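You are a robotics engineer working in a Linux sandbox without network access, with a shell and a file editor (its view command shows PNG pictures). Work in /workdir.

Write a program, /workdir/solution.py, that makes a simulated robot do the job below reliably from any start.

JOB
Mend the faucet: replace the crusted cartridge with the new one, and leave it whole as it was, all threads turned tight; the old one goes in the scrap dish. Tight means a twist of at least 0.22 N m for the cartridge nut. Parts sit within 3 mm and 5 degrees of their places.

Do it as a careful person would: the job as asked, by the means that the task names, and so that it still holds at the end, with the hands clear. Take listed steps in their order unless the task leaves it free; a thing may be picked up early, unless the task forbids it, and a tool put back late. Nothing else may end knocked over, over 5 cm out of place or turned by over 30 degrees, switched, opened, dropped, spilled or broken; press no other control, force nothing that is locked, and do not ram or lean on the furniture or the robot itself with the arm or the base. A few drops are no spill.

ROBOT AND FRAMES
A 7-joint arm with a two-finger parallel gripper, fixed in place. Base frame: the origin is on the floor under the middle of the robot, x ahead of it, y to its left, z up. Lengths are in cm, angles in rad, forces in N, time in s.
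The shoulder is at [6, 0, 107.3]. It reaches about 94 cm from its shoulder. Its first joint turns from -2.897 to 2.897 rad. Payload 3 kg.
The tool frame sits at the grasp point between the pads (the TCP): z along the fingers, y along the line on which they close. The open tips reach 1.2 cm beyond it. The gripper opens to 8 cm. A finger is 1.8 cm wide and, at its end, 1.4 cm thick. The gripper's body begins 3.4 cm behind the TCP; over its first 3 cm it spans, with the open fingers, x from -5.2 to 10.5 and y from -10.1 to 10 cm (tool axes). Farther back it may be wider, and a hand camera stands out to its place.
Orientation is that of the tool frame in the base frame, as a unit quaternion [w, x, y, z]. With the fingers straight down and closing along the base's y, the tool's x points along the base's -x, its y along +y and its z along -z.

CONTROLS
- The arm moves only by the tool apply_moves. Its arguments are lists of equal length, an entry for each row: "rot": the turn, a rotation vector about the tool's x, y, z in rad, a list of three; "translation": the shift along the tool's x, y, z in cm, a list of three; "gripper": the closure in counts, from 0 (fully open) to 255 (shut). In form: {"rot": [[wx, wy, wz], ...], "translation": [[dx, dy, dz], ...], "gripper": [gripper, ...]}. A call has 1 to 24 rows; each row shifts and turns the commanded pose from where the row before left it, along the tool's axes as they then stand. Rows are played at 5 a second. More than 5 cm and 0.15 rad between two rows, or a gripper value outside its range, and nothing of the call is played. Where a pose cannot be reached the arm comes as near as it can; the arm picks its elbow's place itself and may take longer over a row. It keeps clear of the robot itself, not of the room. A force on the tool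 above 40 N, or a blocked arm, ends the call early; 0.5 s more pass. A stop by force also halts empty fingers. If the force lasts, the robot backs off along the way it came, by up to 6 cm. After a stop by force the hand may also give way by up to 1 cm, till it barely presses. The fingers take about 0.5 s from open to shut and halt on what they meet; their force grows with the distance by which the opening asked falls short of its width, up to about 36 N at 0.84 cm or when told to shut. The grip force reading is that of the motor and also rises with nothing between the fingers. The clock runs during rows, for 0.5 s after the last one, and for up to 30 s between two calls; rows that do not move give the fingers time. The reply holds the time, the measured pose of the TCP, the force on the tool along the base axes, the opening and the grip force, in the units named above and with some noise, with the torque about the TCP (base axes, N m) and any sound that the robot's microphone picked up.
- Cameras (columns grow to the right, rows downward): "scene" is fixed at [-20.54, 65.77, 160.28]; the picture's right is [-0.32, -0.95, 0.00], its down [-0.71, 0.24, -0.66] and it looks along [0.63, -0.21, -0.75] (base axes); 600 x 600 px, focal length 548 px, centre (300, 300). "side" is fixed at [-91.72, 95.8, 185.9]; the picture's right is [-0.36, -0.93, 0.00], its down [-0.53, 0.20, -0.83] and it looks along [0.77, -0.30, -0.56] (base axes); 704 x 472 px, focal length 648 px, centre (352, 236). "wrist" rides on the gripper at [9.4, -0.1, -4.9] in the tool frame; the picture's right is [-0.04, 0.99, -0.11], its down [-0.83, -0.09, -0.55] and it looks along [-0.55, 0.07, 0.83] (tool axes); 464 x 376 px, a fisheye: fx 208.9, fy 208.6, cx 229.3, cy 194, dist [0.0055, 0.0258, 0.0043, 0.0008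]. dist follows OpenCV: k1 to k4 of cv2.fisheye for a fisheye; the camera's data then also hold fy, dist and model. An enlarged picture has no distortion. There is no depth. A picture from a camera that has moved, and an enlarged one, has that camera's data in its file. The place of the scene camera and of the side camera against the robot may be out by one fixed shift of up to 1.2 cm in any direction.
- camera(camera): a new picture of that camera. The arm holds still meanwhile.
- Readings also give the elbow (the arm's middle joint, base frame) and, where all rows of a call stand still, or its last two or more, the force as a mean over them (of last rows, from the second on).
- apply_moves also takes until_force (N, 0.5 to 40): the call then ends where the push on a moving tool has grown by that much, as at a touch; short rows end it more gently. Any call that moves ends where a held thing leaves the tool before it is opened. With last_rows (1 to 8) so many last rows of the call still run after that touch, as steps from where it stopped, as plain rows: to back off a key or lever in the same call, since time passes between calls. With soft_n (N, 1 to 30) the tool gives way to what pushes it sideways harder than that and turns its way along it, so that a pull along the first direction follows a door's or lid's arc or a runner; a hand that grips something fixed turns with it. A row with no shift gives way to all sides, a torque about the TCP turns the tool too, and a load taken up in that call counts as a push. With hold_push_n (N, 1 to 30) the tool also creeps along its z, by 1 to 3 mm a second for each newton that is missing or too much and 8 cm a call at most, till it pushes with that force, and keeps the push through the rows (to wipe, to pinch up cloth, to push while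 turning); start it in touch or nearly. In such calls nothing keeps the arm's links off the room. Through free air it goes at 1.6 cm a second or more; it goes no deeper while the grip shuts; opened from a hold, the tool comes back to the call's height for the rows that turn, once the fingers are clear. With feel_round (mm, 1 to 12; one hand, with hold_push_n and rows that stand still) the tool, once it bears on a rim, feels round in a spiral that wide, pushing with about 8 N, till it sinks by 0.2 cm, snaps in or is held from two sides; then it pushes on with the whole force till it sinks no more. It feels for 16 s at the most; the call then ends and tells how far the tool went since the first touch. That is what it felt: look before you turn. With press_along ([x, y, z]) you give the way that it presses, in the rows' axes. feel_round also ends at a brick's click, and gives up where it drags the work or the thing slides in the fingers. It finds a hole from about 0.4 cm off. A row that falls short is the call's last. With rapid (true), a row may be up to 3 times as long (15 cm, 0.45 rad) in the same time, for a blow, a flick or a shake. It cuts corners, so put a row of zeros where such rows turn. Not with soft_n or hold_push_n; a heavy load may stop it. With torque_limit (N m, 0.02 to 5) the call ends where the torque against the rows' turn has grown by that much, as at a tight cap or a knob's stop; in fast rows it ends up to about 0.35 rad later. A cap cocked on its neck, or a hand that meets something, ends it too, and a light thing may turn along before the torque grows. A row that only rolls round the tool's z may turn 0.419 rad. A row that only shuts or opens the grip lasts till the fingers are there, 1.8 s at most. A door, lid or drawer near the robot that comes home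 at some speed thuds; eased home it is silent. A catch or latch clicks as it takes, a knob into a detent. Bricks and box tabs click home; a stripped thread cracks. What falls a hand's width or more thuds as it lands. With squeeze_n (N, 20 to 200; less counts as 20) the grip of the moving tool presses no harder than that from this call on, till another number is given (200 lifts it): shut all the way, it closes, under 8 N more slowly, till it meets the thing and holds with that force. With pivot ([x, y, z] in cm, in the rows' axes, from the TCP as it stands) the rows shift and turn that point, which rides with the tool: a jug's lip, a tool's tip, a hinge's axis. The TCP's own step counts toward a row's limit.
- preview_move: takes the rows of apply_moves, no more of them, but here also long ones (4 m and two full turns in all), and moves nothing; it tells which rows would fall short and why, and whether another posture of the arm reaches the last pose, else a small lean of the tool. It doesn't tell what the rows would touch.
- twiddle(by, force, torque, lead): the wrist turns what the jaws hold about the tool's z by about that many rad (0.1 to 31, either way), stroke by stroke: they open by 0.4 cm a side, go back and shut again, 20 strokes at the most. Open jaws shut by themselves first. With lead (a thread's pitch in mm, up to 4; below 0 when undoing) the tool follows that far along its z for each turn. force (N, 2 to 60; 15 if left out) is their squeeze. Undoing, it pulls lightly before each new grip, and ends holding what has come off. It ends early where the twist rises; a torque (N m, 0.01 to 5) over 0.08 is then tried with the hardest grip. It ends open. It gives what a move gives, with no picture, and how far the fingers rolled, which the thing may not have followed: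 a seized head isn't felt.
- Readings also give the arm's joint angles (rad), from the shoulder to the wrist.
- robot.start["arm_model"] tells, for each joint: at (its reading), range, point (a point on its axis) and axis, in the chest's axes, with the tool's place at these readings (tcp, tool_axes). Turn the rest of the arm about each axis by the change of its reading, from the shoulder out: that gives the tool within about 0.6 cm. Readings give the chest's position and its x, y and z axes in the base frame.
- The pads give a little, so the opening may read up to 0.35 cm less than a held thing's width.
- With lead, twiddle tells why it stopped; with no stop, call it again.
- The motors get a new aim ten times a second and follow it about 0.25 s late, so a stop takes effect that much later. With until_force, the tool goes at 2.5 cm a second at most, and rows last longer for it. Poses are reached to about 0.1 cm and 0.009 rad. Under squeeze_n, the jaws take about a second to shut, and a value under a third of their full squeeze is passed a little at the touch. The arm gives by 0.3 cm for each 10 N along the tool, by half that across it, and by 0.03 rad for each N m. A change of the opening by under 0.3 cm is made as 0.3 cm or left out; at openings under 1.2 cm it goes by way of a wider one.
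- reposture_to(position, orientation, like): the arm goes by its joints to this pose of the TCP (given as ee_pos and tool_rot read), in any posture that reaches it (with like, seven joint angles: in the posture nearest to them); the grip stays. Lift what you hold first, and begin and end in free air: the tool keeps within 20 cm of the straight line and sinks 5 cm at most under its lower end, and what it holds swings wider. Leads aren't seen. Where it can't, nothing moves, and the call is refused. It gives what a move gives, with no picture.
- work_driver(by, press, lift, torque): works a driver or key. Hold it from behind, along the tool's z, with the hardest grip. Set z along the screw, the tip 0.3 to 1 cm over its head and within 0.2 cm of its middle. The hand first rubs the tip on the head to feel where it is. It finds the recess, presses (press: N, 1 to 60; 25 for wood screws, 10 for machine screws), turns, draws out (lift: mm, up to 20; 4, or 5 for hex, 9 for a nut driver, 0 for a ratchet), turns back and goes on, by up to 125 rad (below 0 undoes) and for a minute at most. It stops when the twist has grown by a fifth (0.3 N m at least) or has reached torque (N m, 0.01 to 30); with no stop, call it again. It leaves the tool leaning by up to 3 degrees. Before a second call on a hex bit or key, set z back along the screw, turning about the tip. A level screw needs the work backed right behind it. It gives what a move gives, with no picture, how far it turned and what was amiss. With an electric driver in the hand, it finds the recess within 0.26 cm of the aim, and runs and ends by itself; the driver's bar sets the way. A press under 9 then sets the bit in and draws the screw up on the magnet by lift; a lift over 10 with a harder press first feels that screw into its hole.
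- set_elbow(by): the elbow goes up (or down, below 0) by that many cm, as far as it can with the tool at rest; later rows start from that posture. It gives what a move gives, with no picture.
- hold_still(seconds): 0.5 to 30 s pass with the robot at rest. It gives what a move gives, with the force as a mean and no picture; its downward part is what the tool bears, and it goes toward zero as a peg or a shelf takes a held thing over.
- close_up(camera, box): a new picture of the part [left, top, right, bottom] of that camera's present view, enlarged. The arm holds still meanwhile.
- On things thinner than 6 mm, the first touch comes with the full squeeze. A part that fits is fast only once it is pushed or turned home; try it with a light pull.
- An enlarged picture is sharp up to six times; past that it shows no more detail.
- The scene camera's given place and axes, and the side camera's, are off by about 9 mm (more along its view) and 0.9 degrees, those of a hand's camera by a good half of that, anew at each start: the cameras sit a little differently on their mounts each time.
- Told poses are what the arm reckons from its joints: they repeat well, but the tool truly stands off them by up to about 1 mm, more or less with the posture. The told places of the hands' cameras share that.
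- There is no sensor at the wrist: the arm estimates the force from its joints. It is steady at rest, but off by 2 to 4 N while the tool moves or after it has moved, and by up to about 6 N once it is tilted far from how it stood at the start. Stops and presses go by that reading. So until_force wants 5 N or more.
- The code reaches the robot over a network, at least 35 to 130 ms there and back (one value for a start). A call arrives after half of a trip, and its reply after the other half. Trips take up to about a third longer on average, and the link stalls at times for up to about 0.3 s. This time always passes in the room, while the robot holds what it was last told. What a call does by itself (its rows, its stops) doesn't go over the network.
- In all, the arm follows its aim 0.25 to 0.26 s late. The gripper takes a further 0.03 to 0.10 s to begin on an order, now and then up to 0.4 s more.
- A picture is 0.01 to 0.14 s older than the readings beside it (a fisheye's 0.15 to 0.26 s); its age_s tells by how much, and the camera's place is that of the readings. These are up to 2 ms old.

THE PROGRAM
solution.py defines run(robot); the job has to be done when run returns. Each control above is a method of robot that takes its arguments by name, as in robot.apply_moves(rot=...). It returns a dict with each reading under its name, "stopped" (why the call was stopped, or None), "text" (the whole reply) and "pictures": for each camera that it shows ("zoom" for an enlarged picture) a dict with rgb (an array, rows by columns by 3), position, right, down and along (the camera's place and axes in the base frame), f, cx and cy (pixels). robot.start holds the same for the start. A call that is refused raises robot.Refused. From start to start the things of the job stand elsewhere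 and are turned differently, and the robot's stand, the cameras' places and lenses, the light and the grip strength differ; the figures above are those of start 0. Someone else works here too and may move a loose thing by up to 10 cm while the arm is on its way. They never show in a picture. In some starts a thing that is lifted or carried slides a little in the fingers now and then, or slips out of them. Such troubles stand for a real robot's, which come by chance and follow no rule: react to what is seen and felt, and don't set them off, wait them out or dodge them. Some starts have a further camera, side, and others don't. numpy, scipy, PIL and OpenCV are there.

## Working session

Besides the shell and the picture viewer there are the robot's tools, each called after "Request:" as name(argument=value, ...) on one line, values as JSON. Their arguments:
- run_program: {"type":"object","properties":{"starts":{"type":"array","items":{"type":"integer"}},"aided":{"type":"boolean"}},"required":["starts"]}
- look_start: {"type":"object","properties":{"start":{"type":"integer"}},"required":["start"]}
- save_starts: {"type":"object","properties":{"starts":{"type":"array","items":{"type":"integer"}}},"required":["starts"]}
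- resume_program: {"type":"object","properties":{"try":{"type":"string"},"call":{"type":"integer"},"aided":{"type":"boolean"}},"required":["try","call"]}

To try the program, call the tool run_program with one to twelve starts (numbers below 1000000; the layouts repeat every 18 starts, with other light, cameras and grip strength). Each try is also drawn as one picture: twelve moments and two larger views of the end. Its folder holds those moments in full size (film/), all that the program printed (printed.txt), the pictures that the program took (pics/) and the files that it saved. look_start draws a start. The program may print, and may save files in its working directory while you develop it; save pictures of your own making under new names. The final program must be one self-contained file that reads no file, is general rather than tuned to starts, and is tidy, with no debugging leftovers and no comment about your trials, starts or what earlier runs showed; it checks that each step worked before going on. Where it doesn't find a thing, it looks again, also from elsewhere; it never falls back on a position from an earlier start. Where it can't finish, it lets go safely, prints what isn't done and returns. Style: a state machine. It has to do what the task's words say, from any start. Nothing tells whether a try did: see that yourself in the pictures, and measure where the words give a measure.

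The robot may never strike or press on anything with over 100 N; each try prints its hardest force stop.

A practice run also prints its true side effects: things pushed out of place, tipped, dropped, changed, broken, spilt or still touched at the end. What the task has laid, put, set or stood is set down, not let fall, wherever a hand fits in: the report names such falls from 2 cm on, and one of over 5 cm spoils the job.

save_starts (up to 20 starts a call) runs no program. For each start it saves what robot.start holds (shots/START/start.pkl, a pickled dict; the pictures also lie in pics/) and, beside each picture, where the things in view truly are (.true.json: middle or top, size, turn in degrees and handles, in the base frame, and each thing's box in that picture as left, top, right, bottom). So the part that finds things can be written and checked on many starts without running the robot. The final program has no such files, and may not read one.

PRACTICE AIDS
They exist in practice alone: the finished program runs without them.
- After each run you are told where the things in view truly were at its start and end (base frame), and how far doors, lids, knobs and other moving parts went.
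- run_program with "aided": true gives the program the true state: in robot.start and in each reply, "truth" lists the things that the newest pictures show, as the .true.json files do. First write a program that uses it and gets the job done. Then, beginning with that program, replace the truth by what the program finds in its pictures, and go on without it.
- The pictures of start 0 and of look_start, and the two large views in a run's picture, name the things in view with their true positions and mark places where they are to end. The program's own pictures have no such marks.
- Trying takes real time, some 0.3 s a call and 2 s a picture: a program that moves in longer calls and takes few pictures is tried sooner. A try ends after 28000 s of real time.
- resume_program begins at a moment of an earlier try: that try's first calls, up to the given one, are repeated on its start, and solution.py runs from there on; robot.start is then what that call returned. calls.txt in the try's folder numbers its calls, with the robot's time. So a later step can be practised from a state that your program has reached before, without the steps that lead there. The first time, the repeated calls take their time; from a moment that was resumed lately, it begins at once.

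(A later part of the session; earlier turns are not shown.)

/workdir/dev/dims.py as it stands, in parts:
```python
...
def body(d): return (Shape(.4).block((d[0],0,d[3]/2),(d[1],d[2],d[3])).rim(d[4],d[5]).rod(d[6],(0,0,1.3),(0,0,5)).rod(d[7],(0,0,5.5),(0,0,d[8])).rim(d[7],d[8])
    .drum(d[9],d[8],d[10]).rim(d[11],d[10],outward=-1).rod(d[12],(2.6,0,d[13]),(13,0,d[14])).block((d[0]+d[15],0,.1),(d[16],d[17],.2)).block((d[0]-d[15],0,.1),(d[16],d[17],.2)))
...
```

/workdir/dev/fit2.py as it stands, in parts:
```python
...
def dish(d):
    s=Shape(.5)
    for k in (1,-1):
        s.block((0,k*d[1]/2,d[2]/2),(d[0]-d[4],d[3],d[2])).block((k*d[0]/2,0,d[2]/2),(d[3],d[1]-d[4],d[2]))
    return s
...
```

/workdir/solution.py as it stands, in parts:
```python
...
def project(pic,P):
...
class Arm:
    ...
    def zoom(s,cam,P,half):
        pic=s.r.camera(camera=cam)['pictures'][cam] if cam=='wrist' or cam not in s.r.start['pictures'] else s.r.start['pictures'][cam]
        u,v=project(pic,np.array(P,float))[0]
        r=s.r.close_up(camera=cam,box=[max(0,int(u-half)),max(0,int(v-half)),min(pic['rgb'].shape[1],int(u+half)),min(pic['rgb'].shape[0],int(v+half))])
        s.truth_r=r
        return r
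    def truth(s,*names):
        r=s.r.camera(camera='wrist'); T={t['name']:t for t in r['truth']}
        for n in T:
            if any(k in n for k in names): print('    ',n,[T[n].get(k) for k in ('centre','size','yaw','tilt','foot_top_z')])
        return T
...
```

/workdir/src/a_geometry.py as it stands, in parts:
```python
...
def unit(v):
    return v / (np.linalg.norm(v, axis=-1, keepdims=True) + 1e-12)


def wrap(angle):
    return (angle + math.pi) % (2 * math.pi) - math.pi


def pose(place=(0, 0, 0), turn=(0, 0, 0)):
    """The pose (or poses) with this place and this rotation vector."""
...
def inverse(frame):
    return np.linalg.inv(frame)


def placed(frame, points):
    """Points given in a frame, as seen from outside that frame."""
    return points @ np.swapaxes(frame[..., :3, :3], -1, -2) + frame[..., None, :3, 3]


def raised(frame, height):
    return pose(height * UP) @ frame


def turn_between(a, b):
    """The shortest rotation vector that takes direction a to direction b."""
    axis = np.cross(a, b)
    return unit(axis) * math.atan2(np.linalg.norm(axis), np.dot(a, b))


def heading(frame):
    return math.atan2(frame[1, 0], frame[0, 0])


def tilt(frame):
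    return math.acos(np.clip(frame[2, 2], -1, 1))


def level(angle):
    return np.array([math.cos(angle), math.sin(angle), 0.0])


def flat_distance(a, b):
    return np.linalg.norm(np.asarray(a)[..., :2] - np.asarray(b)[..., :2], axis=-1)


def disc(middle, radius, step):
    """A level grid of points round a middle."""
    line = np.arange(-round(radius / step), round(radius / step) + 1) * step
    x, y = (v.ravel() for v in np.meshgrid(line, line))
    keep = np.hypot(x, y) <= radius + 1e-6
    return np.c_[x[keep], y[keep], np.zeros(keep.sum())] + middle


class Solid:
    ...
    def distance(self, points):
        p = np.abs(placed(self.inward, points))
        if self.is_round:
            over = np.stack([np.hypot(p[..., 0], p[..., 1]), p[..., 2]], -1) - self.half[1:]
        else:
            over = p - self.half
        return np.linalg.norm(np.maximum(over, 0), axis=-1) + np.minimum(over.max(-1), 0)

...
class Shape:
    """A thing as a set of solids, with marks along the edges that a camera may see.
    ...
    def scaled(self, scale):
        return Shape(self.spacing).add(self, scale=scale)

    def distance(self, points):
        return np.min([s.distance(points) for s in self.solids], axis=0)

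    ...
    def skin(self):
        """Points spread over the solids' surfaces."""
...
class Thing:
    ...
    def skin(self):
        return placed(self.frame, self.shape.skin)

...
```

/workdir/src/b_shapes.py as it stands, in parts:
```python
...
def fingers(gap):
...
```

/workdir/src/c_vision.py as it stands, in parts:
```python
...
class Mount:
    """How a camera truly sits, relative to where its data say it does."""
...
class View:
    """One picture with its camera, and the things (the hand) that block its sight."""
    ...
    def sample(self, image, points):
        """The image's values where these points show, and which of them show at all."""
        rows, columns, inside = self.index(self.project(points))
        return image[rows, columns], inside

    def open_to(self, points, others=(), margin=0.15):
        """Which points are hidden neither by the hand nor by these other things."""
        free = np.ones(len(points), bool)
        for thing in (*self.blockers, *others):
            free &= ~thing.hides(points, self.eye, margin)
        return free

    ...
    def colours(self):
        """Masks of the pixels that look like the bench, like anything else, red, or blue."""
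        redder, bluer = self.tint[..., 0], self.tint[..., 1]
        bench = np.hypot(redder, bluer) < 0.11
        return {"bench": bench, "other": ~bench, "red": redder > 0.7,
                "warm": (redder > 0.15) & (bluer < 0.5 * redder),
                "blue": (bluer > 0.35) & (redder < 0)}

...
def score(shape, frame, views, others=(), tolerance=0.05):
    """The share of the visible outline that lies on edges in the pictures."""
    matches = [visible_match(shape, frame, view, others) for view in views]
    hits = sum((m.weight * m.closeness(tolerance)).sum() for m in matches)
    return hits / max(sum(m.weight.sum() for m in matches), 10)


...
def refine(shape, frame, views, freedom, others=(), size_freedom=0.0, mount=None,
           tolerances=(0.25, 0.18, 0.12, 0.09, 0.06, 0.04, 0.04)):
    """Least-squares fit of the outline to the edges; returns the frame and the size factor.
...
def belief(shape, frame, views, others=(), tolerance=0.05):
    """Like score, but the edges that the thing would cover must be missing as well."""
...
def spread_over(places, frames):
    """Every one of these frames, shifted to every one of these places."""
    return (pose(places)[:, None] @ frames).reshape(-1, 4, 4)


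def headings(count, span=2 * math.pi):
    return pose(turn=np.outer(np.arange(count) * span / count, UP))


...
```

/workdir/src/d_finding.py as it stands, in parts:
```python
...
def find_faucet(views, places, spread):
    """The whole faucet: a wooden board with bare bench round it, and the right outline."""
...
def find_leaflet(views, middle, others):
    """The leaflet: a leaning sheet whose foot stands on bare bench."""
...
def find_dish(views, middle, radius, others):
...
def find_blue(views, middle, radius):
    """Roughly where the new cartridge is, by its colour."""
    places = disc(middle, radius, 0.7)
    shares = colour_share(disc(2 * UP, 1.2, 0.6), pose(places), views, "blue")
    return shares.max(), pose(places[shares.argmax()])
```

```bash
cd /workdir && cat > src/e_arm.py <<'EOF'
# --------------------------------------------------------------------- arm

UPPER_ARM, FOREARM, WRIST_LINK, HAND_LENGTH = 32.66, 39.28, 8.8, 20.7
WIDEST_GAP = 8.0
DOWN = np.diag([-1.0, 1.0, -1.0, 1.0])


class Trouble(Exception):
    """A step didn't work."""


class Dropped(Trouble):
    """The part is no longer in the fingers."""


class Arm:
    """Moves, grips and pictures, with a simple model of what the arm can reach."""

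    def __init__(self, robot):
        self.robot, self.reading = robot, robot.start
        self.aim = self.frame
        self.closure = 0
        self.holding = False
        self.sounds = ""
        model = robot.start["arm_model"]
        self.shoulder = np.add(robot.start["chest position"], model["point"][0])
        self.mid_roll, self.roll_span = np.mean(model["range"][6]), np.ptp(model["range"][6]) / 2
        self.mount = Mount()
        self.first_view = View(robot.start["pictures"]["wrist"], self.mount)
        self.camera = inverse(self.frame) @ self.first_view.told

    @property
    def frame(self):
        turn = Rotation.from_quat(np.roll(self.reading["tool_rot"], -1))
        return pose(self.reading["ee_pos"], turn.as_rotvec())

    @property
    def gap(self):
        return round(self.reading["finger_gap"], 1)

    # Reach

    def link(self, place, axis):
        """The direction of the short link between the wrist and the hand."""
        forearm = unit((place - HAND_LENGTH * axis - self.shoulder) * [1, 1, 0]) - 0.25 * UP
        return unit(forearm - (forearm * axis).sum(-1, keepdims=True) * axis)

    def wrist(self, frames):
        place, axis = frames[..., :3, 3], frames[..., :3, 2]
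        return place - HAND_LENGTH * axis - WRIST_LINK * self.link(place, axis)

    def roll(self, frames):
        """The last joint's angle, counted from the middle of its range."""
        link = self.link(frames[..., :3, 3], frames[..., :3, 2])
        x, y = ((link * frames[..., :3, i]).sum(-1) for i in (0, 1))
        return wrap(np.arctan2(y, -x) - self.mid_roll)

    def tool(self, place, roll, axis=-UP):
        x = -self.link(place, axis)
        frame = pose(place)
        frame[:3, :3] = np.column_stack([x, np.cross(axis, x), axis])
        return frame @ pose(turn=(roll + self.mid_roll) * UP)

    def slack(self, frames):
        """How much farther the arm could stretch."""
        return UPPER_ARM + FOREARM - np.linalg.norm(self.wrist(frames) - self.shoulder, axis=-1)

    def reaches(self, frames, spare=0.3):
        return ((self.slack(frames) > spare)
                & (flat_distance(self.wrist(frames), self.shoulder) > 24)
                & (np.abs(self.roll(frames)) < self.roll_span - 0.22))

    def forearm(self, frame):
        """The room that the wrist and the forearm take up."""
        wrist = self.wrist(frame)
        span = min(np.linalg.norm(self.shoulder - wrist), UPPER_ARM + FOREARM - 0.01)
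        back = unit(self.shoulder - wrist)
        bend = math.acos((FOREARM ** 2 + span ** 2 - UPPER_ARM ** 2) / (2 * FOREARM * span))
        way = back * math.cos(bend) + unit(UP - back[2] * back) * math.sin(bend)
        return Shape(1.0).rod(6.0, wrist - 3 * way, wrist + 25 * way, marked=False)

    def path(self, start, goal, step=3.0, turn=0.13):
        """Poses along a straight line, rolling the way that keeps the last joint in range."""
        shift, swing = goal[:3, 3] - start[:3, 3], turn_between(start[:3, 2], goal[:3, 2])
        roll, rolled = self.roll(start), self.roll(goal) - self.roll(start)
        count = max(1, math.ceil(np.linalg.norm(shift) / step))
        while True:
            frames = np.array([self.tool(start[:3, 3] + t * shift, roll + t * rolled,
                                         Rotation.from_rotvec(t * swing).as_matrix() @ start[:3, 2])
                               for t in np.linspace(0, 1, count + 1)])
            steps = inverse(frames[:-1]) @ frames[1:]
            worst = max(Rotation.from_matrix(steps[:, :3, :3]).magnitude().max(),
                        abs(rolled) / count)
            if worst <= turn:
                return frames[1:]
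            count = math.ceil(count * worst / turn)

    # Motion

    def call(self, control, **arguments):
        self.reading = getattr(self.robot, control)(**arguments)
        self.sounds += str(self.reading.get("heard") or "")
        return self.reading["stopped"] or ""

    def play(self, frames, **options):
        """Run through these poses; returns why the arm stopped early, if it did."""
        for start in range(0, len(frames), 24):
            chain = np.array([self.aim, *frames[start:start + 24]])
            steps = inverse(chain[:-1]) @ chain[1:]
            stop = self.call("apply_moves", translation=steps[:, :3, 3].tolist(),
                             rot=Rotation.from_matrix(steps[:, :3, :3]).as_rotvec().tolist(),
                             gripper=[self.closure] * len(steps), **options)
            self.aim = self.frame if stop or "hold_push_n" in options else chain[-1]
            if self.holding and (self.gap < 0.3 or "left the tool" in stop):
                self.holding = False
                raise Dropped("it slipped out of the fingers")
            if stop:
                return stop
        return ""

    def feel(self, goal, step, force):
        """Move until the tool meets this much resistance; returns whether it did."""
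        return bool(self.play(self.path(self.aim, goal, step), until_force=force))

    def move(self, goal, step=3.0, **options):
        """Move through what should be free air."""
        if not np.allclose(self.aim, goal, atol=0.002):
            stop = self.play(self.path(self.aim, goal, step), **options)
            if stop:
                raise Trouble(f"the arm was stopped: {stop}")

    def settle(self, goal, tolerance=0.03):
        """Take out what is left of the error between the measured pose and the goal."""
        for _ in range(3):
            self.aim = self.frame
            error = np.abs(self.aim - goal)
            if error[:3, 3].max() <= tolerance and error[:3, :3].max() <= tolerance / 8:
                break
            self.move(goal, 0.5)

    def shut(self, force):
        self.closure = 255
        self.play([self.aim] * 3, squeeze_n=force)

    def open(self, gap=WIDEST_GAP):
        self.holding = False
        gap = min(gap, WIDEST_GAP)
        self.closure = round(255 * (1 - gap / WIDEST_GAP))
        if abs(self.gap - gap) > 0.3:
            self.play([self.aim] * 2)

    def twiddle(self, **arguments):
        stop = self.call("twiddle", **arguments)
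        self.aim = self.frame
        self.holding = "still held" in stop
        self.closure = 255 if self.holding else max(0, round(255 * (1 - self.gap / WIDEST_GAP)))
        return stop

    # Pictures

    def hand(self, frame):
        return [Thing("palm", PALM, frame), Thing("fingers", fingers(self.gap), frame)]

    def foreseen(self, frame):
        """The hand camera as it would stand with the tool in this pose."""
        view = copy.copy(self.first_view)
        view.told, view.blockers = frame @ self.camera, self.hand(frame)
        return view

    def wide_view(self):
        self.call("hold_still", seconds=0.5)
        picture = self.robot.camera(camera="wrist")["pictures"]["wrist"]
        return View(picture, self.mount, self.hand(self.frame))

    def close_view(self, points, margin=15):
        """A picture enlarged round these points."""
        self.call("hold_still", seconds=0.5)
        view = self.foreseen(self.frame)
        pixels = view.project(points)
        half = min(np.ptp(pixels, axis=0).max() / 2 + margin, 0.36 * view.size.min())
        middle = np.clip((pixels.min(0) + pixels.max(0)) / 2, half, view.size - half)
        box = [int(v) for v in (*(middle - half), *(middle + half))]
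        picture = self.robot.close_up(camera="wrist", box=box)["pictures"]["zoom"]
        return View(picture, self.mount, self.hand(self.frame))


EOF
cat > src/f_bench.py <<'EOF'
# ------------------------------------------------- the bench, and planning

MAX_LEAN = 0.98


class Part(Thing):
    """A part of the faucet, wherever it is at present."""

    def __init__(self, name, kind, faucet, size):
        super().__init__(name, kind.shape.scaled(size), raised(faucet, kind.seat * size))
        self.kind, self.size, self.seat = kind, size, self.frame

    @property
    def middle(self):
        return placed(self.frame, self.shape.solids[0].frame[None, :3, 3])[0]

    @property
    def over_seat(self):
        return self.place[2] - self.seat[2, 3]

    @property
    def on_axis(self):
        """Whether it stands upright in its seat or in the way down to it."""
        return (flat_distance(self.place, self.seat[:3, 3]) < 0.3 and tilt(self.frame) < 0.09
                and -0.5 < self.over_seat < self.kind.entry + 0.5)


class Bench:
    """Where everything is, and where the hand has room."""

    def __init__(self, arm, faucet, size):
        self.arm = arm
        self.dish, self.leaflet = Thing("scrap dish", DISH), Thing("leaflet", LEAFLET)
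        self.set_faucet(faucet, size)
        line = np.arange(-60.0, 61.0)
        self.cells = np.dstack(np.meshgrid(line, line, [0.0], indexing="ij")) + faucet[:3, 3]
        self.inland = np.zeros(self.cells.shape[:2])

    def set_faucet(self, faucet, size):
        self.height, self.size = faucet[2, 3], size
        self.body = Thing("faucet body", BODY.scaled(size), faucet)
        self.lever = Part("lever", LEVER_KIND, faucet, size)
        self.shroud = Part("shroud", SHROUD_KIND, faucet, size)
        self.nut = Part("cartridge nut", NUT_KIND, faucet, size)
        self.old = Part("crusted cartridge", CARTRIDGE_KIND, faucet, size)
        self.new = Part("new cartridge", CARTRIDGE_KIND, faucet, size)
        self.new.frame = None

    def things(self, but=None):
        every = (self.body, self.lever, self.shroud, self.nut, self.old, self.new,
                 self.dish, self.leaflet)
        return [t for t in every if t is not but and t.frame is not None]

    def below(self, place):
        return np.array([place[0], place[1], self.height])

    def map_top(self, views):
        """Note, for each cell of the bench top, how far it is from the bench's edge."""
        cells = self.cells.reshape(-1, 3)
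        votes = np.zeros(len(cells))
        for view in views:
            bare, inside = view.sample(view.colours["bench"], cells)
            votes += np.where(bare, 1, -1) * inside * view.open_to(cells, self.things(), 0.5)
        top = (votes > 0).reshape(self.inland.shape)
        labels, _ = ndimage.label(ndimage.binary_opening(top, iterations=2))
        largest = np.argwhere(labels == np.bincount(labels[labels > 0]).argmax())
        outline = cv2.convexHull(largest[:, ::-1].astype(np.int32))
        top = cv2.fillConvexPoly(np.zeros(top.shape, np.uint8), outline, 1)
        self.inland = ndimage.distance_transform_edt(top)

    def from_edge(self, points):
        index = (points - self.cells[0, 0])[:, :2]
        return ndimage.map_coordinates(self.inland, index.T, order=1)

    # Clearance

    def room(self, shape, frames, but=None, with_top=True):
        """How near this shape, in any of these frames, comes to the things or the bench top."""
        points = placed(frames, shape.skin).reshape(-1, 3)
        least = points[:, 2].min() - self.height if with_top else np.inf
        for thing in self.things(but):
            near = thing.distance(points).min()
            if near < least + 2:
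                theirs = placed(inverse(frames), thing.skin).reshape(-1, 3)
                least = min(least, near, shape.distance(theirs).min())
        return least

    def arm_room(self, frame, but=None, with_top=True):
        return min(self.room(PALM, frame, but, with_top),
                   self.room(self.arm.forearm(frame), pose(), but) - 0.5)

    def way_room(self, start, goal, load, but):
        """The least room on a straight way, for the arm and what it has at its fingers."""
        frames = np.array([start, *self.arm.path(start, goal, 2.5, 0.2)])
        return min(self.room(load, frames, but), self.room(PALM, frames, but),
                   *(self.arm_room(frame, but) for frame in frames[::3]))

    # Choices

    def lookouts(self, target, height, count, but=None):
        """Poses from which the hand camera sees this place, from well-spread sides."""
        points = target + np.vstack([np.eye(3), -np.eye(3)[:2]]) * 1.5
        options = []
        for lift in (0, 5, 10, 18):
            for place in disc(target + (height + lift) * UP, 18, 6):
                for roll in np.linspace(-2.4, 2.4, 9):
                    frame = self.arm.tool(place, roll)
                    view = self.arm.foreseen(frame)
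                    sight = unit(target - view.eye)
                    aside = math.acos(min(sight @ view.frame[:3, 2], 1))
                    if aside < 0.55 and self.arm.reaches(frame, spare=2):
                        cost = aside + 0.03 * lift + 0.02 * flat_distance(place, target)
                        options.append([cost + 0.05 * abs(roll), frame, view, sight])
        chosen = []
        while options and len(chosen) < count:
            options.sort(key=first)
            _, frame, view, sight = options.pop(0)
            if (view.open_to(points, self.things(but), -0.5).mean() > 0.5
                    and min(self.arm_room(frame), self.room(fingers(WIDEST_GAP), frame)) > 3):
                chosen.append(frame)
                for option in options:
                    option[0] += 2 * max(0.0, 1 - np.linalg.norm(option[3] - sight))
        return sorted(chosen, key=self.arm.roll, reverse=bool(self.arm.roll(self.arm.aim) > 0))

    def choose_grasp(self, part, for_seat, tried=()):
        """The best reachable and clear grasp: the tool's pose on the part, and the width."""
        options = []
        for hold in part.kind.holds:
            turns, leans = (np.radians(v).ravel()
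                            for v in np.meshgrid(hold.turns, np.arange(-175, 180, 5)))
            grasps = (pose(hold.height * part.size * UP, np.outer(turns, UP)) @ DOWN
                      @ pose(turn=np.outer(leans, [0, 1, 0])))
            tools = part.frame @ grasps
            slant = np.arccos(np.clip(-tools[:, 2, 2], -1, 1))
            left_over = np.abs(leans - np.clip(leans, -0.4, MAX_LEAN))
            cost = (hold.cost + 3 * np.abs(leans) + 8 * left_over + slant
                    + 3 * np.abs(tools[:, 2, 1]) + 0.3 * np.abs(self.arm.roll(tools) - 0.5)
                    + 2 * np.maximum(0, 2 - self.arm.slack(tools)))
            if for_seat and not part.kind.is_round:
                cost += 4 * ~self.arm.reaches(part.seat @ grasps)
            for other in tried:
                cost += 1.5 * (np.abs(tools - other)[:, :3, :3].max((1, 2)) < 0.3)
            usable = np.flatnonzero((slant < MAX_LEAN) & self.arm.reaches(tools))
            options += [(cost[i], grasps[i], hold.width * part.size) for i in usable]
        best = (np.inf, None, None)
        for cost, grasp, width in sorted(options, key=first):
            if cost >= best[0]:
                break
            tool = part.frame @ grasp
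            way_in = np.array([raised(tool, h) for h in (0, 2, 4, 6)])
            tips = self.room(fingers(open_for(width)), way_in, but=part)
            own = part.distance(placed(way_in, fingers(open_for(width)).skin).reshape(-1, 3)).min()
            if min(tips, own) > 0.1 and self.arm_room(tool) > 0.25:
                crowding = max(0.0, 2 - self.arm_room(tool, but=part))
                best = min(best, (cost + crowding, grasp, width), key=first)
        if best[1] is None:
            raise Trouble("there is no room to grasp it")
        return best[1:]

    def set_down_pose(self, part, in_hand):
        """The tool's pose that stands the held part on the origin, as upright as it can."""
        swing = turn_between(in_hand[:3, 2], -UP)
        load = np.vstack([placed(in_hand, part.shape.skin), fingers(self.arm.gap).skin])
        for lean in np.linspace(min(np.linalg.norm(swing), MAX_LEAN), 0, 20):
            tool = DOWN @ pose(turn=lean * unit(swing))
            middle = (tool @ in_hand @ part.shape.solids[0].frame)[:3, 3]
            tool[:3, 3] = -middle[0], -middle[1], -placed(tool, load)[:, 2].min()
            if placed(tool, PALM.skin)[:, 2].min() > 0.6:
                break
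        return tool

    def choose_set_down(self, part, in_hand, spots, berth):
        """A reachable pose that stands the part on one of these spots, best ones first."""
        turned = headings(18) @ self.set_down_pose(part, in_hand)
        best = (np.inf, None)
        for rank, spot in enumerate(spots):
            tools = pose(spot) @ turned
            tools = tools[self.arm.reaches(tools, spare=1)]
            costs = 0.02 * rank + 0.3 * np.abs(self.arm.roll(tools))
            for cost, tool in sorted(zip(costs, tools), key=first):
                if cost >= best[0]:
                    break
                spare = self.arm_room(tool, but=part, with_top=False)
                if spare > 0.5:
                    frame = tool @ in_hand
                    clear = min(self.room(part.shape, frame, but=part, with_top=False),
                                self.from_edge(placed(frame, part.shape.skin)).min())
                    cost += max(0.0, 3 - spare) + max(0.0, berth - clear)
                    best = min(best, (cost, tool), key=first)
        if best[1] is None:
            raise Trouble("there is no room to set it down")
        return best[1]

    def free_spots(self, part, shunned=()):
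        """Places to park a part: handy, and away from the edge and from everything else."""
        spots = disc(self.body.place, 40, 2.5)
        apart = np.min([t.distance(spots + h * UP) for t in self.things(but=part) for h in (1, 6)]
                       + [flat_distance(spots, place) - 3 for place in shunned], axis=0)
        from_edge, reach = self.from_edge(spots), flat_distance(spots, self.arm.shoulder)
        cost = (0.1 * flat_distance(spots, self.body.place) + np.maximum(0, 11 - apart)
                + np.maximum(0, 12 - from_edge) + np.maximum(0, np.abs(reach - 58) - 12))
        usable = (apart > 5) & (from_edge > 5) & (reach < 76)
        return spots[usable][np.argsort(cost[usable])[:30]]


def open_for(width):
    return round(min(width + 2.4, WIDEST_GAP), 1)


EOF
cat > src/g_job.py <<'EOF'
# ----------------------------------------------------------------- the job

SQUEEZE = 28            # N
TOUCH = 6               # N
THREAD_PITCH = 1.5      # mm
NUT_TORQUE = 0.38       # N m
SURE = 0.55             # the share of an outline that has to show for a part to count as seen
ATTEMPTS = 8            # grasps allowed for one step


class State(Enum):
    SURVEY = auto()
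    MEASURE = auto()
    NEXT_STEP = auto()
    SEEK = auto()
    APPROACH = auto()
    GRIP = auto()
    UNSCREW = auto()
    LIFT = auto()
    PARK = auto()
    SCRAP = auto()
    INSERT = auto()
    PRESS = auto()
    TIGHTEN = auto()
    RELEASE = auto()
    VERIFY = auto()
    WITHDRAW = auto()
    GIVE_UP = auto()
    END = auto()


class Goal(Enum):
    BENCH = "taken off"
    DISH = "put in the scrap dish"
    SEAT = "fitted"


class Job:
    """The state machine. Each state is a method of the same name that returns the next state."""

    def __init__(self, robot):
        self.robot, self.arm = robot, Arm(robot)
        self.bench = None
        self.overview = []      # wide pictures of the bench
        self.steps = None       # what is still to do, as (part, goal)
        self.in_hand = None     # the held part's frame, seen from the tool
        self.width = None       # the part's width at the fingers
        self.tried = []         # the grasps used in this step
        self.fast = False       # whether the part has been pushed or turned home
        self.setbacks = 0

    def run(self):
        state = State.SURVEY
        while state is not State.END:
            try:
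                state = getattr(self, state.name.lower())()
            except (Trouble, self.robot.Refused) as trouble:
                state = self.recover(state, trouble)

    def recover(self, state, trouble):
        print(f"{state.name.lower()} ({self.part.name if self.steps else 'faucet'}): {trouble}")
        self.setbacks += 1
        if state is State.WITHDRAW:
            return State.END
        if state is State.GIVE_UP:
            return State.WITHDRAW
        if self.setbacks > ATTEMPTS or len(self.tried) > ATTEMPTS:
            return State.GIVE_UP
        if not self.steps:
            return State.SURVEY
        return State.LIFT if self.arm.holding else State.SEEK

    @property
    def part(self):
        return self.steps[0][0]

    @property
    def goal(self):
        return self.steps[0][1]

    # Moving about

    def travel(self, goal):
        """Go up as far as need be, across, and gently down to the goal."""
        arm, held = self.arm, self.part if self.arm.holding else None
        load = Shape(1.0).add(fingers(arm.gap))
        if held:
            load.add(held.shape, self.in_hand)
        for height in max(arm.aim[2, 3], goal[2, 3]) + np.arange(0, 44, 2):
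            ends = [raised(frame, height - frame[2, 3]) for frame in (arm.aim, goal)]
            lowest = min(placed(end, load.skin)[:, 2].min() for end in ends)
            if lowest > self.bench.height + 5 and self.bench.way_room(*ends, load, held) > 2:
                break
        arm.move(ends[0], 1.5 if held else 3.0)
        arm.move(ends[1], 2.0 if held else 3.0)
        arm.settle(ends[1], tolerance=0.15)
        if height > goal[2, 3] + 8:
            arm.move(raised(goal, 6), 2.0)
        arm.move(goal, 0.6, until_force=10)

    def above(self, tool, part, margin=1.0):
        """The tool's pose, raised until the fingertips are clear of the part's top."""
        tips = placed(tool, fingers(WIDEST_GAP).skin)[:, 2].min()
        return raised(tool, max(0.0, part.skin[:, 2].max() + margin - tips))

    def views_from(self, lookouts, points=None):
        views = []
        for lookout in lookouts:
            self.travel(lookout)
            views.append(self.arm.wide_view() if points is None else self.arm.close_view(points))
        return views

    # Looking

    def confirm(self, part):
        """Check that the part is where it is thought to be, and correct small errors."""
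        views, others = [self.arm.close_view(part.skin)], self.bench.things(but=part)
        turn = 0 if part.kind.is_round else 0.05
        spread = (0, 0, 0.2, 0, 0, turn) if part.on_axis else (0.3, 0.3, 0, 0, 0, turn)
        seen, frame = search(part.shape, part.frame[None].repeat(4, 0), views, spread, 0.25, others)
        if seen < SURE:
            raise Trouble("it is not where it was")
        part.frame = frame

    def inspect_grip(self):
        """See how the part sits in the fingers, in which it may have slid."""
        part, tool = self.part, self.arm.frame
        part.frame = tool @ self.in_hand
        views = [self.arm.close_view(part.skin, margin=25)]
        turn = 0 if part.kind.is_round else 0.05
        guesses = part.frame[None].repeat(16, 0)
        kept = search(part.shape, guesses[:4], views, (0.2, 0.2, 0, 0, 0, turn), 0.25)
        slid = search(part.shape, guesses, views, (0.4, 0.4, 0.6, 0.12, 0.12, 2 * turn), 0.4)
        seen, part.frame = slid if slid[0] > kept[0] + 0.04 else kept
        if seen > SURE:
            self.in_hand = inverse(tool) @ part.frame
        return seen > SURE

    def study(self, place):
        """Look at a place from several sides; returns the belief in the part, and its frame."""
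        part, bench = self.part, self.bench
        lookouts = bench.lookouts(place, 11, 3, but=part)
        if not lookouts:
            return 0.0, None
        reach = np.linalg.norm(part.shape.skin, axis=1).max()
        views = self.views_from(lookouts, place + np.vstack([np.eye(3), -np.eye(3)]) * reach)
        turn = 0 if part.kind.is_round else 0.1
        guesses = spread_over(disc(bench.below(place), 2.5, 0.5), headings(24 if turn else 1))
        others = bench.things(but=part)
        found = search(part.shape, guesses, views, (0.3, 0.3, 0, 0, 0, turn), 0.3, others)
        if part.kind is CARTRIDGE_KIND:
            found = max(((belief(part.shape, f, views, others), f)
                         for f in found[1] @ headings(36)), key=first)
            frame = refine(part.shape, found[1], views, (0.3, 0.3, 0, 0, 0, turn), others,
                           tolerances=(0.08, 0.06, 0.04, 0.04))[0]
            found = belief(part.shape, frame, views, others), frame
        return found

    # States

    def survey(self):
        """Find the faucet with a fixed camera, then look at the bench from high above it."""
        arm = self.arm
        places = np.vstack([disc((*arm.shoulder[:2], h), 90, 1.2) for h in BENCH_HEIGHTS])
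        picture = self.robot.start["pictures"]["scene"]
        seen, faucet = find_faucet([View(picture)], places, 2.0)
        outward = unit((faucet[:3, 3] - arm.shoulder) * [1, 1, 0])
        middle = faucet[:3, 3] + 40 * UP - 4 * outward
        arm.move(raised(arm.aim, max(0.0, middle[2] - arm.aim[2, 3])))
        self.overview = []
        for side in (-1, 0, 1):
            lookout = arm.tool(middle + 15 * side * np.cross(UP, outward), -arm.mid_roll)
            arm.move(lookout, 4.0)
            arm.settle(lookout, tolerance=0.5)
            self.overview.append(arm.wide_view())
        places = np.vstack([disc(faucet[:3, 3] + h * UP, 8, 1.0) for h in range(-6, 7, 2)])
        seen, faucet = find_faucet(self.overview, places, 1.0)
        if seen < 0.4:
            raise Trouble("it is not to be seen")
        self.bench = bench = Bench(arm, faucet, 0.97)
        seen, frame = find_leaflet(self.overview, bench.body.place, bench.things())
        bench.leaflet.frame = frame if seen > 0.4 else None
        return State.MEASURE

    def measure(self):
        """Fit the faucet's place and size, and the hand camera's seat, from all round."""
        arm, bench = self.arm, self.bench
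        top = raised(bench.body.frame, 12)[:3, 3]
        lookouts = []
        for roll, lean in ((2.3, 0.3), (1.15, -0.25), (0.0, 0.4), (-1.15, -0.25), (-2.3, 0.3)):
            upright = arm.tool(top, roll)
            options = (upright @ pose(turn=(0, lean * share, 0)) @ pose(-away * UP)
                       for away in (8, 12, 16, 22) for share in (1, 0.5, 0))
            lookouts += [next((f for f in options
                               if arm.reaches(f, spare=1) and bench.arm_room(f) > 4), None)]
        extent = placed(bench.body.frame, np.vstack([disc(0 * UP, 7, 3.5), disc(13 * UP, 3, 3)]))
        views = self.views_from([f for f in lookouts if f is not None], extent)
        ladder = np.geomspace(0.6, 0.04, 14)
        faucet, size = refine(FAUCET.scaled(0.97), bench.body.frame, views, (1, 1, 1, 0, 0, 0.05),
                              size_freedom=0.03, mount=arm.mount, tolerances=ladder)
        size *= 0.97
        if len(views) < 3 or score(FAUCET.scaled(size), faucet, views) < SURE:
            arm.mount.error = pose()
            raise Trouble("its pictures don't agree")
        bench.set_faucet(faucet, size)
        seen, frame = find_leaflet(self.overview, bench.body.place, [bench.body])
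        bench.leaflet.frame = frame if seen > 0.4 else None
        seen, frame = find_dish(self.overview, bench.body.place, 60, bench.things())
        bench.dish.frame = frame if seen > 0.4 else None
        seen, frame = find_blue(self.overview, bench.body.place, 60)
        bench.new.frame = frame if seen > 0.3 else None
        bench.map_top(self.overview)
        covers = [bench.lever, bench.shroud, bench.nut]
        self.steps = ([(part, Goal.BENCH) for part in covers] + [(bench.old, Goal.DISH)]
                      + [(part, Goal.SEAT) for part in [bench.new, *covers[::-1]]])
        return State.NEXT_STEP

    def next_step(self):
        self.tried, self.fast, self.setbacks = [], False, 0
        if not self.steps:
            print("The faucet is mended.")
            return State.WITHDRAW
        return State.SEEK if self.part is self.bench.new else State.APPROACH

    def seek(self):
        """Find a part whose place is not known well."""
        part, bench, arm = self.part, self.bench, self.arm
        arm.move(raised(arm.aim, 3), 0.6)
        arm.open()
        if self.setbacks and part is bench.new:
            place, part.frame = bench.below(part.place), None
            views = self.views_from(bench.lookouts(place + 2 * UP, 25, 2))
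            part.frame = find_blue(views, place, 25)[1]
        seen, frame = self.study(bench.below(part.place) + 3 * UP)
        if seen < SURE:
            self.setbacks = 99
            raise Trouble("it is not to be seen")
        part.frame = frame
        return State.VERIFY

    def approach(self):
        """Bring the open fingers round the part, looking on the way that it is still there."""
        part, arm = self.part, self.arm
        grasp, self.width = self.bench.choose_grasp(part, self.goal is Goal.SEAT, self.tried)
        self.travel(self.above(part.frame @ grasp, part))
        self.confirm(part)
        arm.open(open_for(self.width))
        arm.settle(self.above(part.frame @ grasp, part), tolerance=0.08)
        arm.move(part.frame @ grasp, 0.4, until_force=8)
        if not part.on_axis:
            self.confirm(part)
        arm.settle(part.frame @ grasp)
        return State.GRIP

    def grip(self):
        part, arm = self.part, self.arm
        self.tried.append(arm.frame)
        self.fast = False
        if len(self.tried) > ATTEMPTS:
            raise Trouble("it has been tried often enough")
        arm.shut(SQUEEZE + 4 * min(len(self.tried) - 1, 3))
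        if abs(arm.gap - self.width) > 0.55:
            arm.open(open_for(self.width))
            raise Trouble("the fingers didn't close on it")
        arm.holding = True
        self.in_hand = inverse(arm.frame) @ part.frame
        return State.UNSCREW if part is self.bench.nut and part.on_axis else State.LIFT

    def unscrew(self):
        effort = {"force": 30}
        for _ in range(3):
            stop = self.arm.twiddle(by=-28, lead=-THREAD_PITCH, **effort)
            if self.arm.holding:
                self.in_hand[:2, 3] = 0
                return State.LIFT
            if stop:
                effort = {"force": 50, "torque": 1.0}
        raise Trouble("it doesn't come off its thread")

    def lift(self):
        """Draw the part straight up, see how it is held, and decide where it goes."""
        part, arm = self.part, self.arm
        part.frame = arm.frame @ self.in_hand
        on_faucet = flat_distance(part.middle, self.bench.body.place) < 3.5
        clear = self.clear_height() if on_faucet else self.bench.height + 2
        top = raised(arm.aim, max(1.6, clear - part.skin[:, 2].min()))
        arm.move(raised(arm.aim, 1.6), 0.15 if on_faucet else 0.5)
        arm.move(top, 0.6)
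        seen = self.inspect_grip()
        if self.goal is Goal.DISH:
            return State.SCRAP
        if self.goal is Goal.SEAT and seen and self.seat_pose() is not None:
            return State.INSERT
        return State.PARK

    def clear_height(self):
        """The height at which the held part's foot is clear of the faucet."""
        bench = self.bench
        return 1 + max(t.skin[:, 2].max() for t in bench.things(but=self.part)
                       if flat_distance(t.place, bench.body.place) < 1)

    def seat_pose(self):
        """The tool's pose with the held part in its seat; None if this grip won't do."""
        part, arm = self.part, self.arm
        tools = part.seat @ headings(36 if part.kind.is_round else 1) @ inverse(self.in_hand)
        tools = tools[arm.reaches(tools) & (tools[:, 2, 2] < -math.cos(0.15))]
        tools = sorted(tools, key=lambda tool: abs(arm.roll(tool) - 0.5))
        return next((t for t in tools if self.bench.arm_room(t, but=part) > 0.3), None)

    def set_down(self, tool):
        """Lower the part until it bears on something."""
        if not self.arm.feel(raised(tool, -1.0), 0.15, TOUCH):
            raise Trouble("it met nothing to stand on")
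        if self.arm.frame[2, 3] > tool[2, 3] + 1.2:
            raise Trouble("it met something on the way down")
        self.part.frame = raised(self.arm.frame, tool[2, 3] - self.arm.frame[2, 3]) @ self.in_hand

    def park(self):
        part, bench = self.part, self.bench
        tool = bench.choose_set_down(part, self.in_hand, bench.free_spots(part), berth=6)
        self.travel(raised(tool, 2))
        self.set_down(tool)
        return State.RELEASE

    def scrap(self):
        part, bench = self.part, self.bench
        for _ in range(4):
            floor = bench.dish.place + DISH_FLOOR * UP
            tool = bench.choose_set_down(part, self.in_hand, [floor], berth=0)
            self.travel(raised(tool, 6))
            part.frame = self.arm.frame @ self.in_hand
            seen, frame = find_dish([self.arm.wide_view()], bench.dish.place, 14, [part])
            if seen < 0.4:
                raise Trouble("the dish is not where it was")
            moved, bench.dish.frame = flat_distance(frame[:3, 3], floor), frame
            if moved < 1:
                self.set_down(tool)
                return State.RELEASE
        raise Trouble("the dish doesn't stay in its place")

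    def insert(self):
        """Lower the part onto its seat, feeling round for the way in if it catches."""
        part, arm = self.part, self.arm
        self.travel(raised(self.seat_pose(), self.clear_height() - part.seat[2, 3]))
        tool = self.seat_pose() if self.inspect_grip() else None
        if tool is None:
            return State.PARK
        arm.settle(raised(tool, self.clear_height() - part.seat[2, 3]), tolerance=0.06)
        mouth = raised(tool, part.kind.entry * part.size + 0.4)
        if not arm.feel(mouth, 0.4, TOUCH):
            arm.settle(mouth)
            arm.feel(raised(tool, -0.6), 0.15, TOUCH)
        for _ in range(2):
            if arm.frame[2, 3] - tool[2, 3] > part.kind.rest + 0.2:
                arm.play([arm.aim] * 4, hold_push_n=12, feel_round=4)
        if arm.frame[2, 3] - tool[2, 3] > part.kind.rest + 0.2:
            raise Trouble("it doesn't go down to its seat")
        return State.TIGHTEN if part is self.bench.nut else State.PRESS

    def press(self):
        """Push the part home. The shroud and the lever snap on; the cartridge just bottoms."""
        part, arm = self.part, self.arm
        arm.sounds = ""
        for _ in range(16):
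            arm.play([raised(arm.aim, -0.13)])
            if "snap" in arm.sounds or arm.reading["force"][2] > (22 if part is self.bench.new else 34):
                break
        self.fast = "snap" in arm.sounds or part is self.bench.new
        arm.move(raised(arm.aim, 0.03 * max(0.0, arm.reading["force"][2] - 3)), 0.3)
        part.frame = part.seat
        return State.RELEASE

    def tighten(self):
        for _ in range(3):
            stop = self.arm.twiddle(by=24, force=30, lead=THREAD_PITCH, torque=NUT_TORQUE)
            if stop:
                break
        self.fast = "rose to the torque" in stop
        self.part.frame = self.part.seat
        return State.RELEASE

    def release(self):
        part, arm = self.part, self.arm
        arm.open(open_for(self.width))
        arm.move(self.above(arm.aim, part, margin=2.5), 1.0)
        arm.open()
        self.confirm(part)
        return State.VERIFY

    def verify(self):
        """Go on if the part is where this step wants it; else take it up again."""
        part, bench = self.part, self.bench
        if self.goal is Goal.SEAT:
            aligned = part.kind.is_round or abs(heading(inverse(part.seat) @ part.frame)) < 0.08
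            done = self.fast and part.on_axis and part.over_seat < 0.25 and aligned
        elif self.goal is Goal.DISH:
            inside = np.abs(placed(inverse(bench.dish.frame), part.middle[None])[0])
            done = (inside < (5, 3.8, 3.2)).all()
        else:
            done = (tilt(part.frame) < 0.2 and part.place[2] < bench.height + 0.5
                    and bench.room(part.shape, part.frame, but=part, with_top=False) > 2)
        if not done:
            return State.APPROACH
        print(f"The {part.name} is {self.goal.value}.")
        self.steps.pop(0)
        return State.NEXT_STEP

    def give_up(self):
        """Say what is left, and set down what is held."""
        for part, goal in self.steps or ():
            print(f"Not done: the {part.name} is not {goal.value}.")
        if not self.steps:
            print("Not done: the faucet was not found, and nothing has been touched.")
        if self.arm.holding:
            self.park()
        return State.WITHDRAW

    def withdraw(self):
        arm = self.arm
        arm.open()
        if self.bench:
            arm.move(raised(arm.aim, max(0.0, self.bench.height + 32 - arm.aim[2, 3])), 2.0)
        return State.END


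def run(robot):
    Job(robot).run()
EOF
cat > dev/tail.py <<'EOF'


# ======== development recorder ========
import pickle, sys, time as _t
_LOG=open('log.txt','w'); _REC=[]; _J=[None]
def _log(*a):
    print(*a,file=_LOG); _LOG.flush()
def _f(F): return 'None' if F is None else f"({F[0,3]:.2f},{F[1,3]:.2f},{F[2,3]:.2f}) y{math.degrees(heading(F)):.1f} t{math.degrees(tilt(F)):.1f}"
class _Spy:
    def __init__(s,r): s._r=r; s.start=r.start; s.Refused=r.Refused; s.truth={}; s.n=0; s.pics=0; s._see(r.start)
    def _see(s,r):
        for t in r.get('truth') or []: s.truth[t['name']]=t
    def __getattr__(s,name):
        def f(**k):
            r=getattr(s._r,name)(**k); s.n+=1; s._see(r)
            if r.get('pictures'): s.pics+=1
            if name not in('hold_still','camera','close_up','preview_move'):
                o={a:b for a,b in k.items() if a not in('rot','translation','gripper')}
                _log(f"      {s.n} {name[:7]} t={r['time_s']} n={len(k.get('rot',[]))} {o or ''} p={r['ee_pos']} F={r['force']} gap={r['finger_gap']} j7={r['joint angles'][6]}",r.get('heard') or '',r.get('fingers rolled') or '',(r['stopped'] or '')[:70])
            return r
        return f
def _true(name):
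    for k,t in _J[0].robot.truth.items():
        if name in k and 'centre' in t:
            c=np.array(t['centre']); y=math.radians(t['yaw'])
            if name=='lever' and t['tilt']<5: c=c-(t['size'][0]-t['size'][1])/2*level(y)
            return f"TRUE ({c[0]:.2f},{c[1]:.2f},{t['foot_top_z'][0]}) y{t['yaw']} t{t['tilt']}"
    return ''
_search=search
def search(shape,guesses,views,*a,**k):
    t=_t.time(); r=_search(shape,guesses,views,*a,**k)
    _log(f"    search<{sys._getframe(1).f_code.co_name} pic{_J[0].robot.pics} b={r[0]:.2f} {_f(r[1])} n={len(guesses)} {_t.time()-t:.1f}s",_true(_J[0].part.name) if _J[0].steps else '')
    _REC.append(('fit',sys._getframe(1).f_code.co_name,_J[0].part.name if _J[0].steps else '',[v._id for v in views],r,{t.name:t.frame for t in _J[0].bench.things()} if _J[0].bench else {},_J[0].bench.size if _J[0].bench else 1,_J[0].arm.mount.error))
    return r
_init=View.__init__
def _vinit(s,picture,mount=None,blockers=()):
    _init(s,picture,mount,blockers); s._id=len(_REC); j=_J[0]
    p=dict(picture); p['rgb']=cv2.imencode('.jpg',s.rgb,[1,98,7,0x111111])[1]
    _REC.append(('view',p,(j.arm.frame,j.arm.gap) if blockers else None,dict(j.robot.truth) if j else {}))
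def _wrap(name):
    f=getattr(Job,name)
    def g(s):
        _log(f"{name.upper()} n={s.robot.n}",*((s.part.name,_f(s.part.frame),_true(s.part.name)) if s.steps else ()))
        try: r=f(s)
        except Exception as e: _log('  !!',repr(e)); raise
        if name=='measure':
            b=s.bench; _log('  MEASURED',_f(b.body.frame),f'size {b.size:.3f} lever {11.6*b.size:.2f}',np.round(s.arm.mount.error[:3,3],2),_true('shroud'),s.robot.truth.get('faucet scrap',{}).get('top'),s.robot.truth.get('faucet lever',{}).get('size'),s.robot.truth.get('faucet lever',{}).get('foot_top_z'),'\n  leaflet',_f(None if b.leaflet.frame is None else b.leaflet.frame@pose((0,9.5,0))),_true('leaflet'),'\n  dish',_f(b.dish.frame),'new',_f(b.new.frame),_true('new'))
        return r
    setattr(Job,name,g)
for _s in State:
    if _s is not State.END: _wrap(_s.name.lower())
_print=print
def print(*a,**k):
    if k or not str(a[0]).startswith('The ') or 'mended' in a[0]: _print(*a,**k)
def run(robot):
    t=_t.time(); j=_J[0]=Job(_Spy(robot))
    try: j.run()
    finally:
        pickle.dump(_REC,open('rec.pkl','wb')); print('calls',j.robot.n,'pics',j.robot.pics,'real',round(_t.time()-t))
EOF
cat > dev/build.sh <<'EOF'
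#!/bin/sh
cd /workdir && cat src/[a-z]_*.py "$@" > solution.py && python3 -c "import ast;ast.parse(open('solution.py').read())" && wc -l solution.py
EOF
chmod +x dev/build.sh; dev/build.sh dev/tail.py; python3 -c "
import pickle; print(pickle.load(open('/workdir/shots/0/start.pkl','rb')).keys())"; df -h /workdir | tail -1
```

```text
1539 solution.py
dict_keys(['stopped', 'text', 'time_s', 'ee_pos', 'tool_rot', 'force', 'moment', 'finger_gap', 'grasp_force', 'joint angles', 'elbow', 'chest position', 'chest axes', 'pictures', 'arm_model'])
/dev/vda        252G  1.7G   80G   2% /
```

Request:
run_program(starts=[16,6], aided=true)

```text
start 16: the program crashed; ended at 0 s after 0 calls; force stops 0; side effects: none; picture: runs/019_start16/film.png
truly, at the start (base frame, cm): new cartridge middle [31.4, 75.4, 76.9], turned -117.0 degrees; faucet shroud middle [34.6, 46.2, 81.9], turned -48.0 degrees; faucet lever middle [37.1, 43.5, 85.4], turned -48.0 degrees; faucet scrap top [62.2, 20.0, 73.9], turned -68.0 degrees
truly, at the end (base frame, cm): new cartridge middle [31.4, 75.4, 76.9], turned -117.0 degrees; faucet shroud middle [34.6, 46.2, 81.9], turned -48.0 degrees; faucet lever middle [37.1, 43.5, 85.4], turned -48.0 degrees; faucet scrap top [62.2, 20.0, 73.9], turned -68.0 degrees
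calls 0 pics 0 real 1
Traceback (most recent call last):
  File "solution.py", line 1537, in run
    try: j.run()
         ~~~~~^^
  File "solution.py", line 1109, in run
    state = getattr(self, state.name.lower())()
  File "solution.py", line 1524, in g
    try: r=f(s)
           ~^^^
  File "solution.py", line 1219, in survey
    seen, faucet = find_faucet([View(picture)], places, 2.0)
                   ~~~~~~~~~~~^^^^^^^^^^^^^^^^^^^^^^^^^^^^^^
  File "solution.py", line 623, in find_faucet
    return search(FAUCET.scaled(0.97), guesses, views, (0.8, 0.8, spread, 0, 0, 0.1), 0.6,
  File "solution.py", line 1513, in search
    _REC.append(('fit',sys._getframe(1).f_code.co_name,_J[0].part.name if _J[0].steps else '',[v._id for v in views],r,{t.name:t.frame for t in _J[0].bench.things()} if _J[0].bench else {},_J[0].bench.size if _J[0].bench else 1,_J[0].arm.mount.error))
                                                                                               ^^^^^
AttributeError: 'View' object has no attribute '_id'

start 6: the program crashed; ended at 0 s after 0 calls; force stops 0; side effects: none; picture: runs/019_start6/film.png
truly, at the start (base frame, cm): new cartridge middle [14.6, 71.7, 77.5], turned 7.0 degrees; faucet shroud middle [26.6, 61.0, 82.4], turned -37.0 degrees; faucet lever middle [29.4, 58.8, 85.7], turned -37.0 degrees; faucet scrap top [39.8, 35.2, 74.6], turned -49.0 degrees; leaflet middle [41.5, 77.3, 87.3], turned -39.0 degrees; scrap dish middle [39.8, 35.2, 75.7], turned -49.0 degrees
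truly, at the end (base frame, cm): new cartridge middle [14.6, 71.7, 77.5], turned 7.0 degrees; faucet shroud middle [26.6, 61.0, 82.4], turned -37.0 degrees; faucet lever middle [29.4, 58.8, 85.7], turned -37.0 degrees; faucet scrap top [39.8, 35.2, 74.6], turned -49.0 degrees; leaflet middle [41.5, 77.3, 87.3], turned -39.0 degrees; scrap dish middle [39.8, 35.2, 75.7], turned -49.0 degrees
calls 0 pics 0 real 1
Traceback (most recent call last):
  File "solution.py", line 1537, in run
    try: j.run()
         ~~~~~^^
  File "solution.py", line 1109, in run
    state = getattr(self, state.name.lower())()
  File "solution.py", line 1524, in g
    try: r=f(s)
           ~^^^
  File "solution.py", line 1219, in survey
    seen, faucet = find_faucet([View(picture)], places, 2.0)
                   ~~~~~~~~~~~^^^^^^^^^^^^^^^^^^^^^^^^^^^^^^
  File "solution.py", line 623, in find_faucet
    return search(FAUCET.scaled(0.97), guesses, views, (0.8, 0.8, spread, 0, 0, 0.1), 0.6,
  File "solution.py", line 1513, in search
    _REC.append(('fit',sys._getframe(1).f_code.co_name,_J[0].part.name if _J[0].steps else '',[v._id for v in views],r,{t.name:t.frame for t in _J[0].bench.things()} if _J[0].bench else {},_J[0].bench.size if _J[0].bench else 1,_J[0].arm.mount.error))
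                                                                                               ^^^^^
AttributeError: 'View' object has no attribute '_id'
```

```bash
cd /workdir && sed -i 's/^def _wrap(name):/View.__init__=_vinit\ndef _wrap(name):/' dev/tail.py && dev/build.sh dev/tail.py
```

```text
1540 solution.py
```

Request:
run_program(starts=[16], aided=true)

```text
start 16: the program ran to its end; ended at 218 s after 101 calls; force stops 0; side effects: none; picture: runs/020_start16/film.png
truly, at the start (base frame, cm): new cartridge middle [31.4, 75.4, 76.9], turned -117.0 degrees; faucet shroud middle [34.6, 46.2, 81.9], turned -48.0 degrees; faucet lever middle [37.1, 43.5, 85.4], turned -48.0 degrees; faucet scrap top [62.2, 20.0, 73.9], turned -68.0 degrees
truly, at the end (base frame, cm): new cartridge middle [31.4, 75.4, 76.9], turned -117.0 degrees; cartridge nut middle [34.6, 46.2, 82.2], turned 82.0 degrees; faucet shroud middle [19.6, 63.7, 75.3], turned 50.0 degrees; faucet lever middle [18.8, 48.0, 74.9], turned -61.0 degrees; crusted cartridge middle [34.5, 46.2, 82.6], turned -47.0 degrees; faucet scrap top [62.2, 20.0, 73.9], turned -68.0 degrees; leaflet middle [64.6, 53.9, 86.7], turned -68.0 degrees
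unscrew (cartridge nut): it doesn't come off its thread
seek (cartridge nut): it is not to be seen
Not done: the cartridge nut is not taken off.
Not done: the crusted cartridge is not put in the scrap dish.
Not done: the new cartridge is not fitted.
Not done: the cartridge nut is not fitted.
Not done: the shroud is not fitted.
Not done: the lever is not fitted.
calls 101 pics 15 real 160
```

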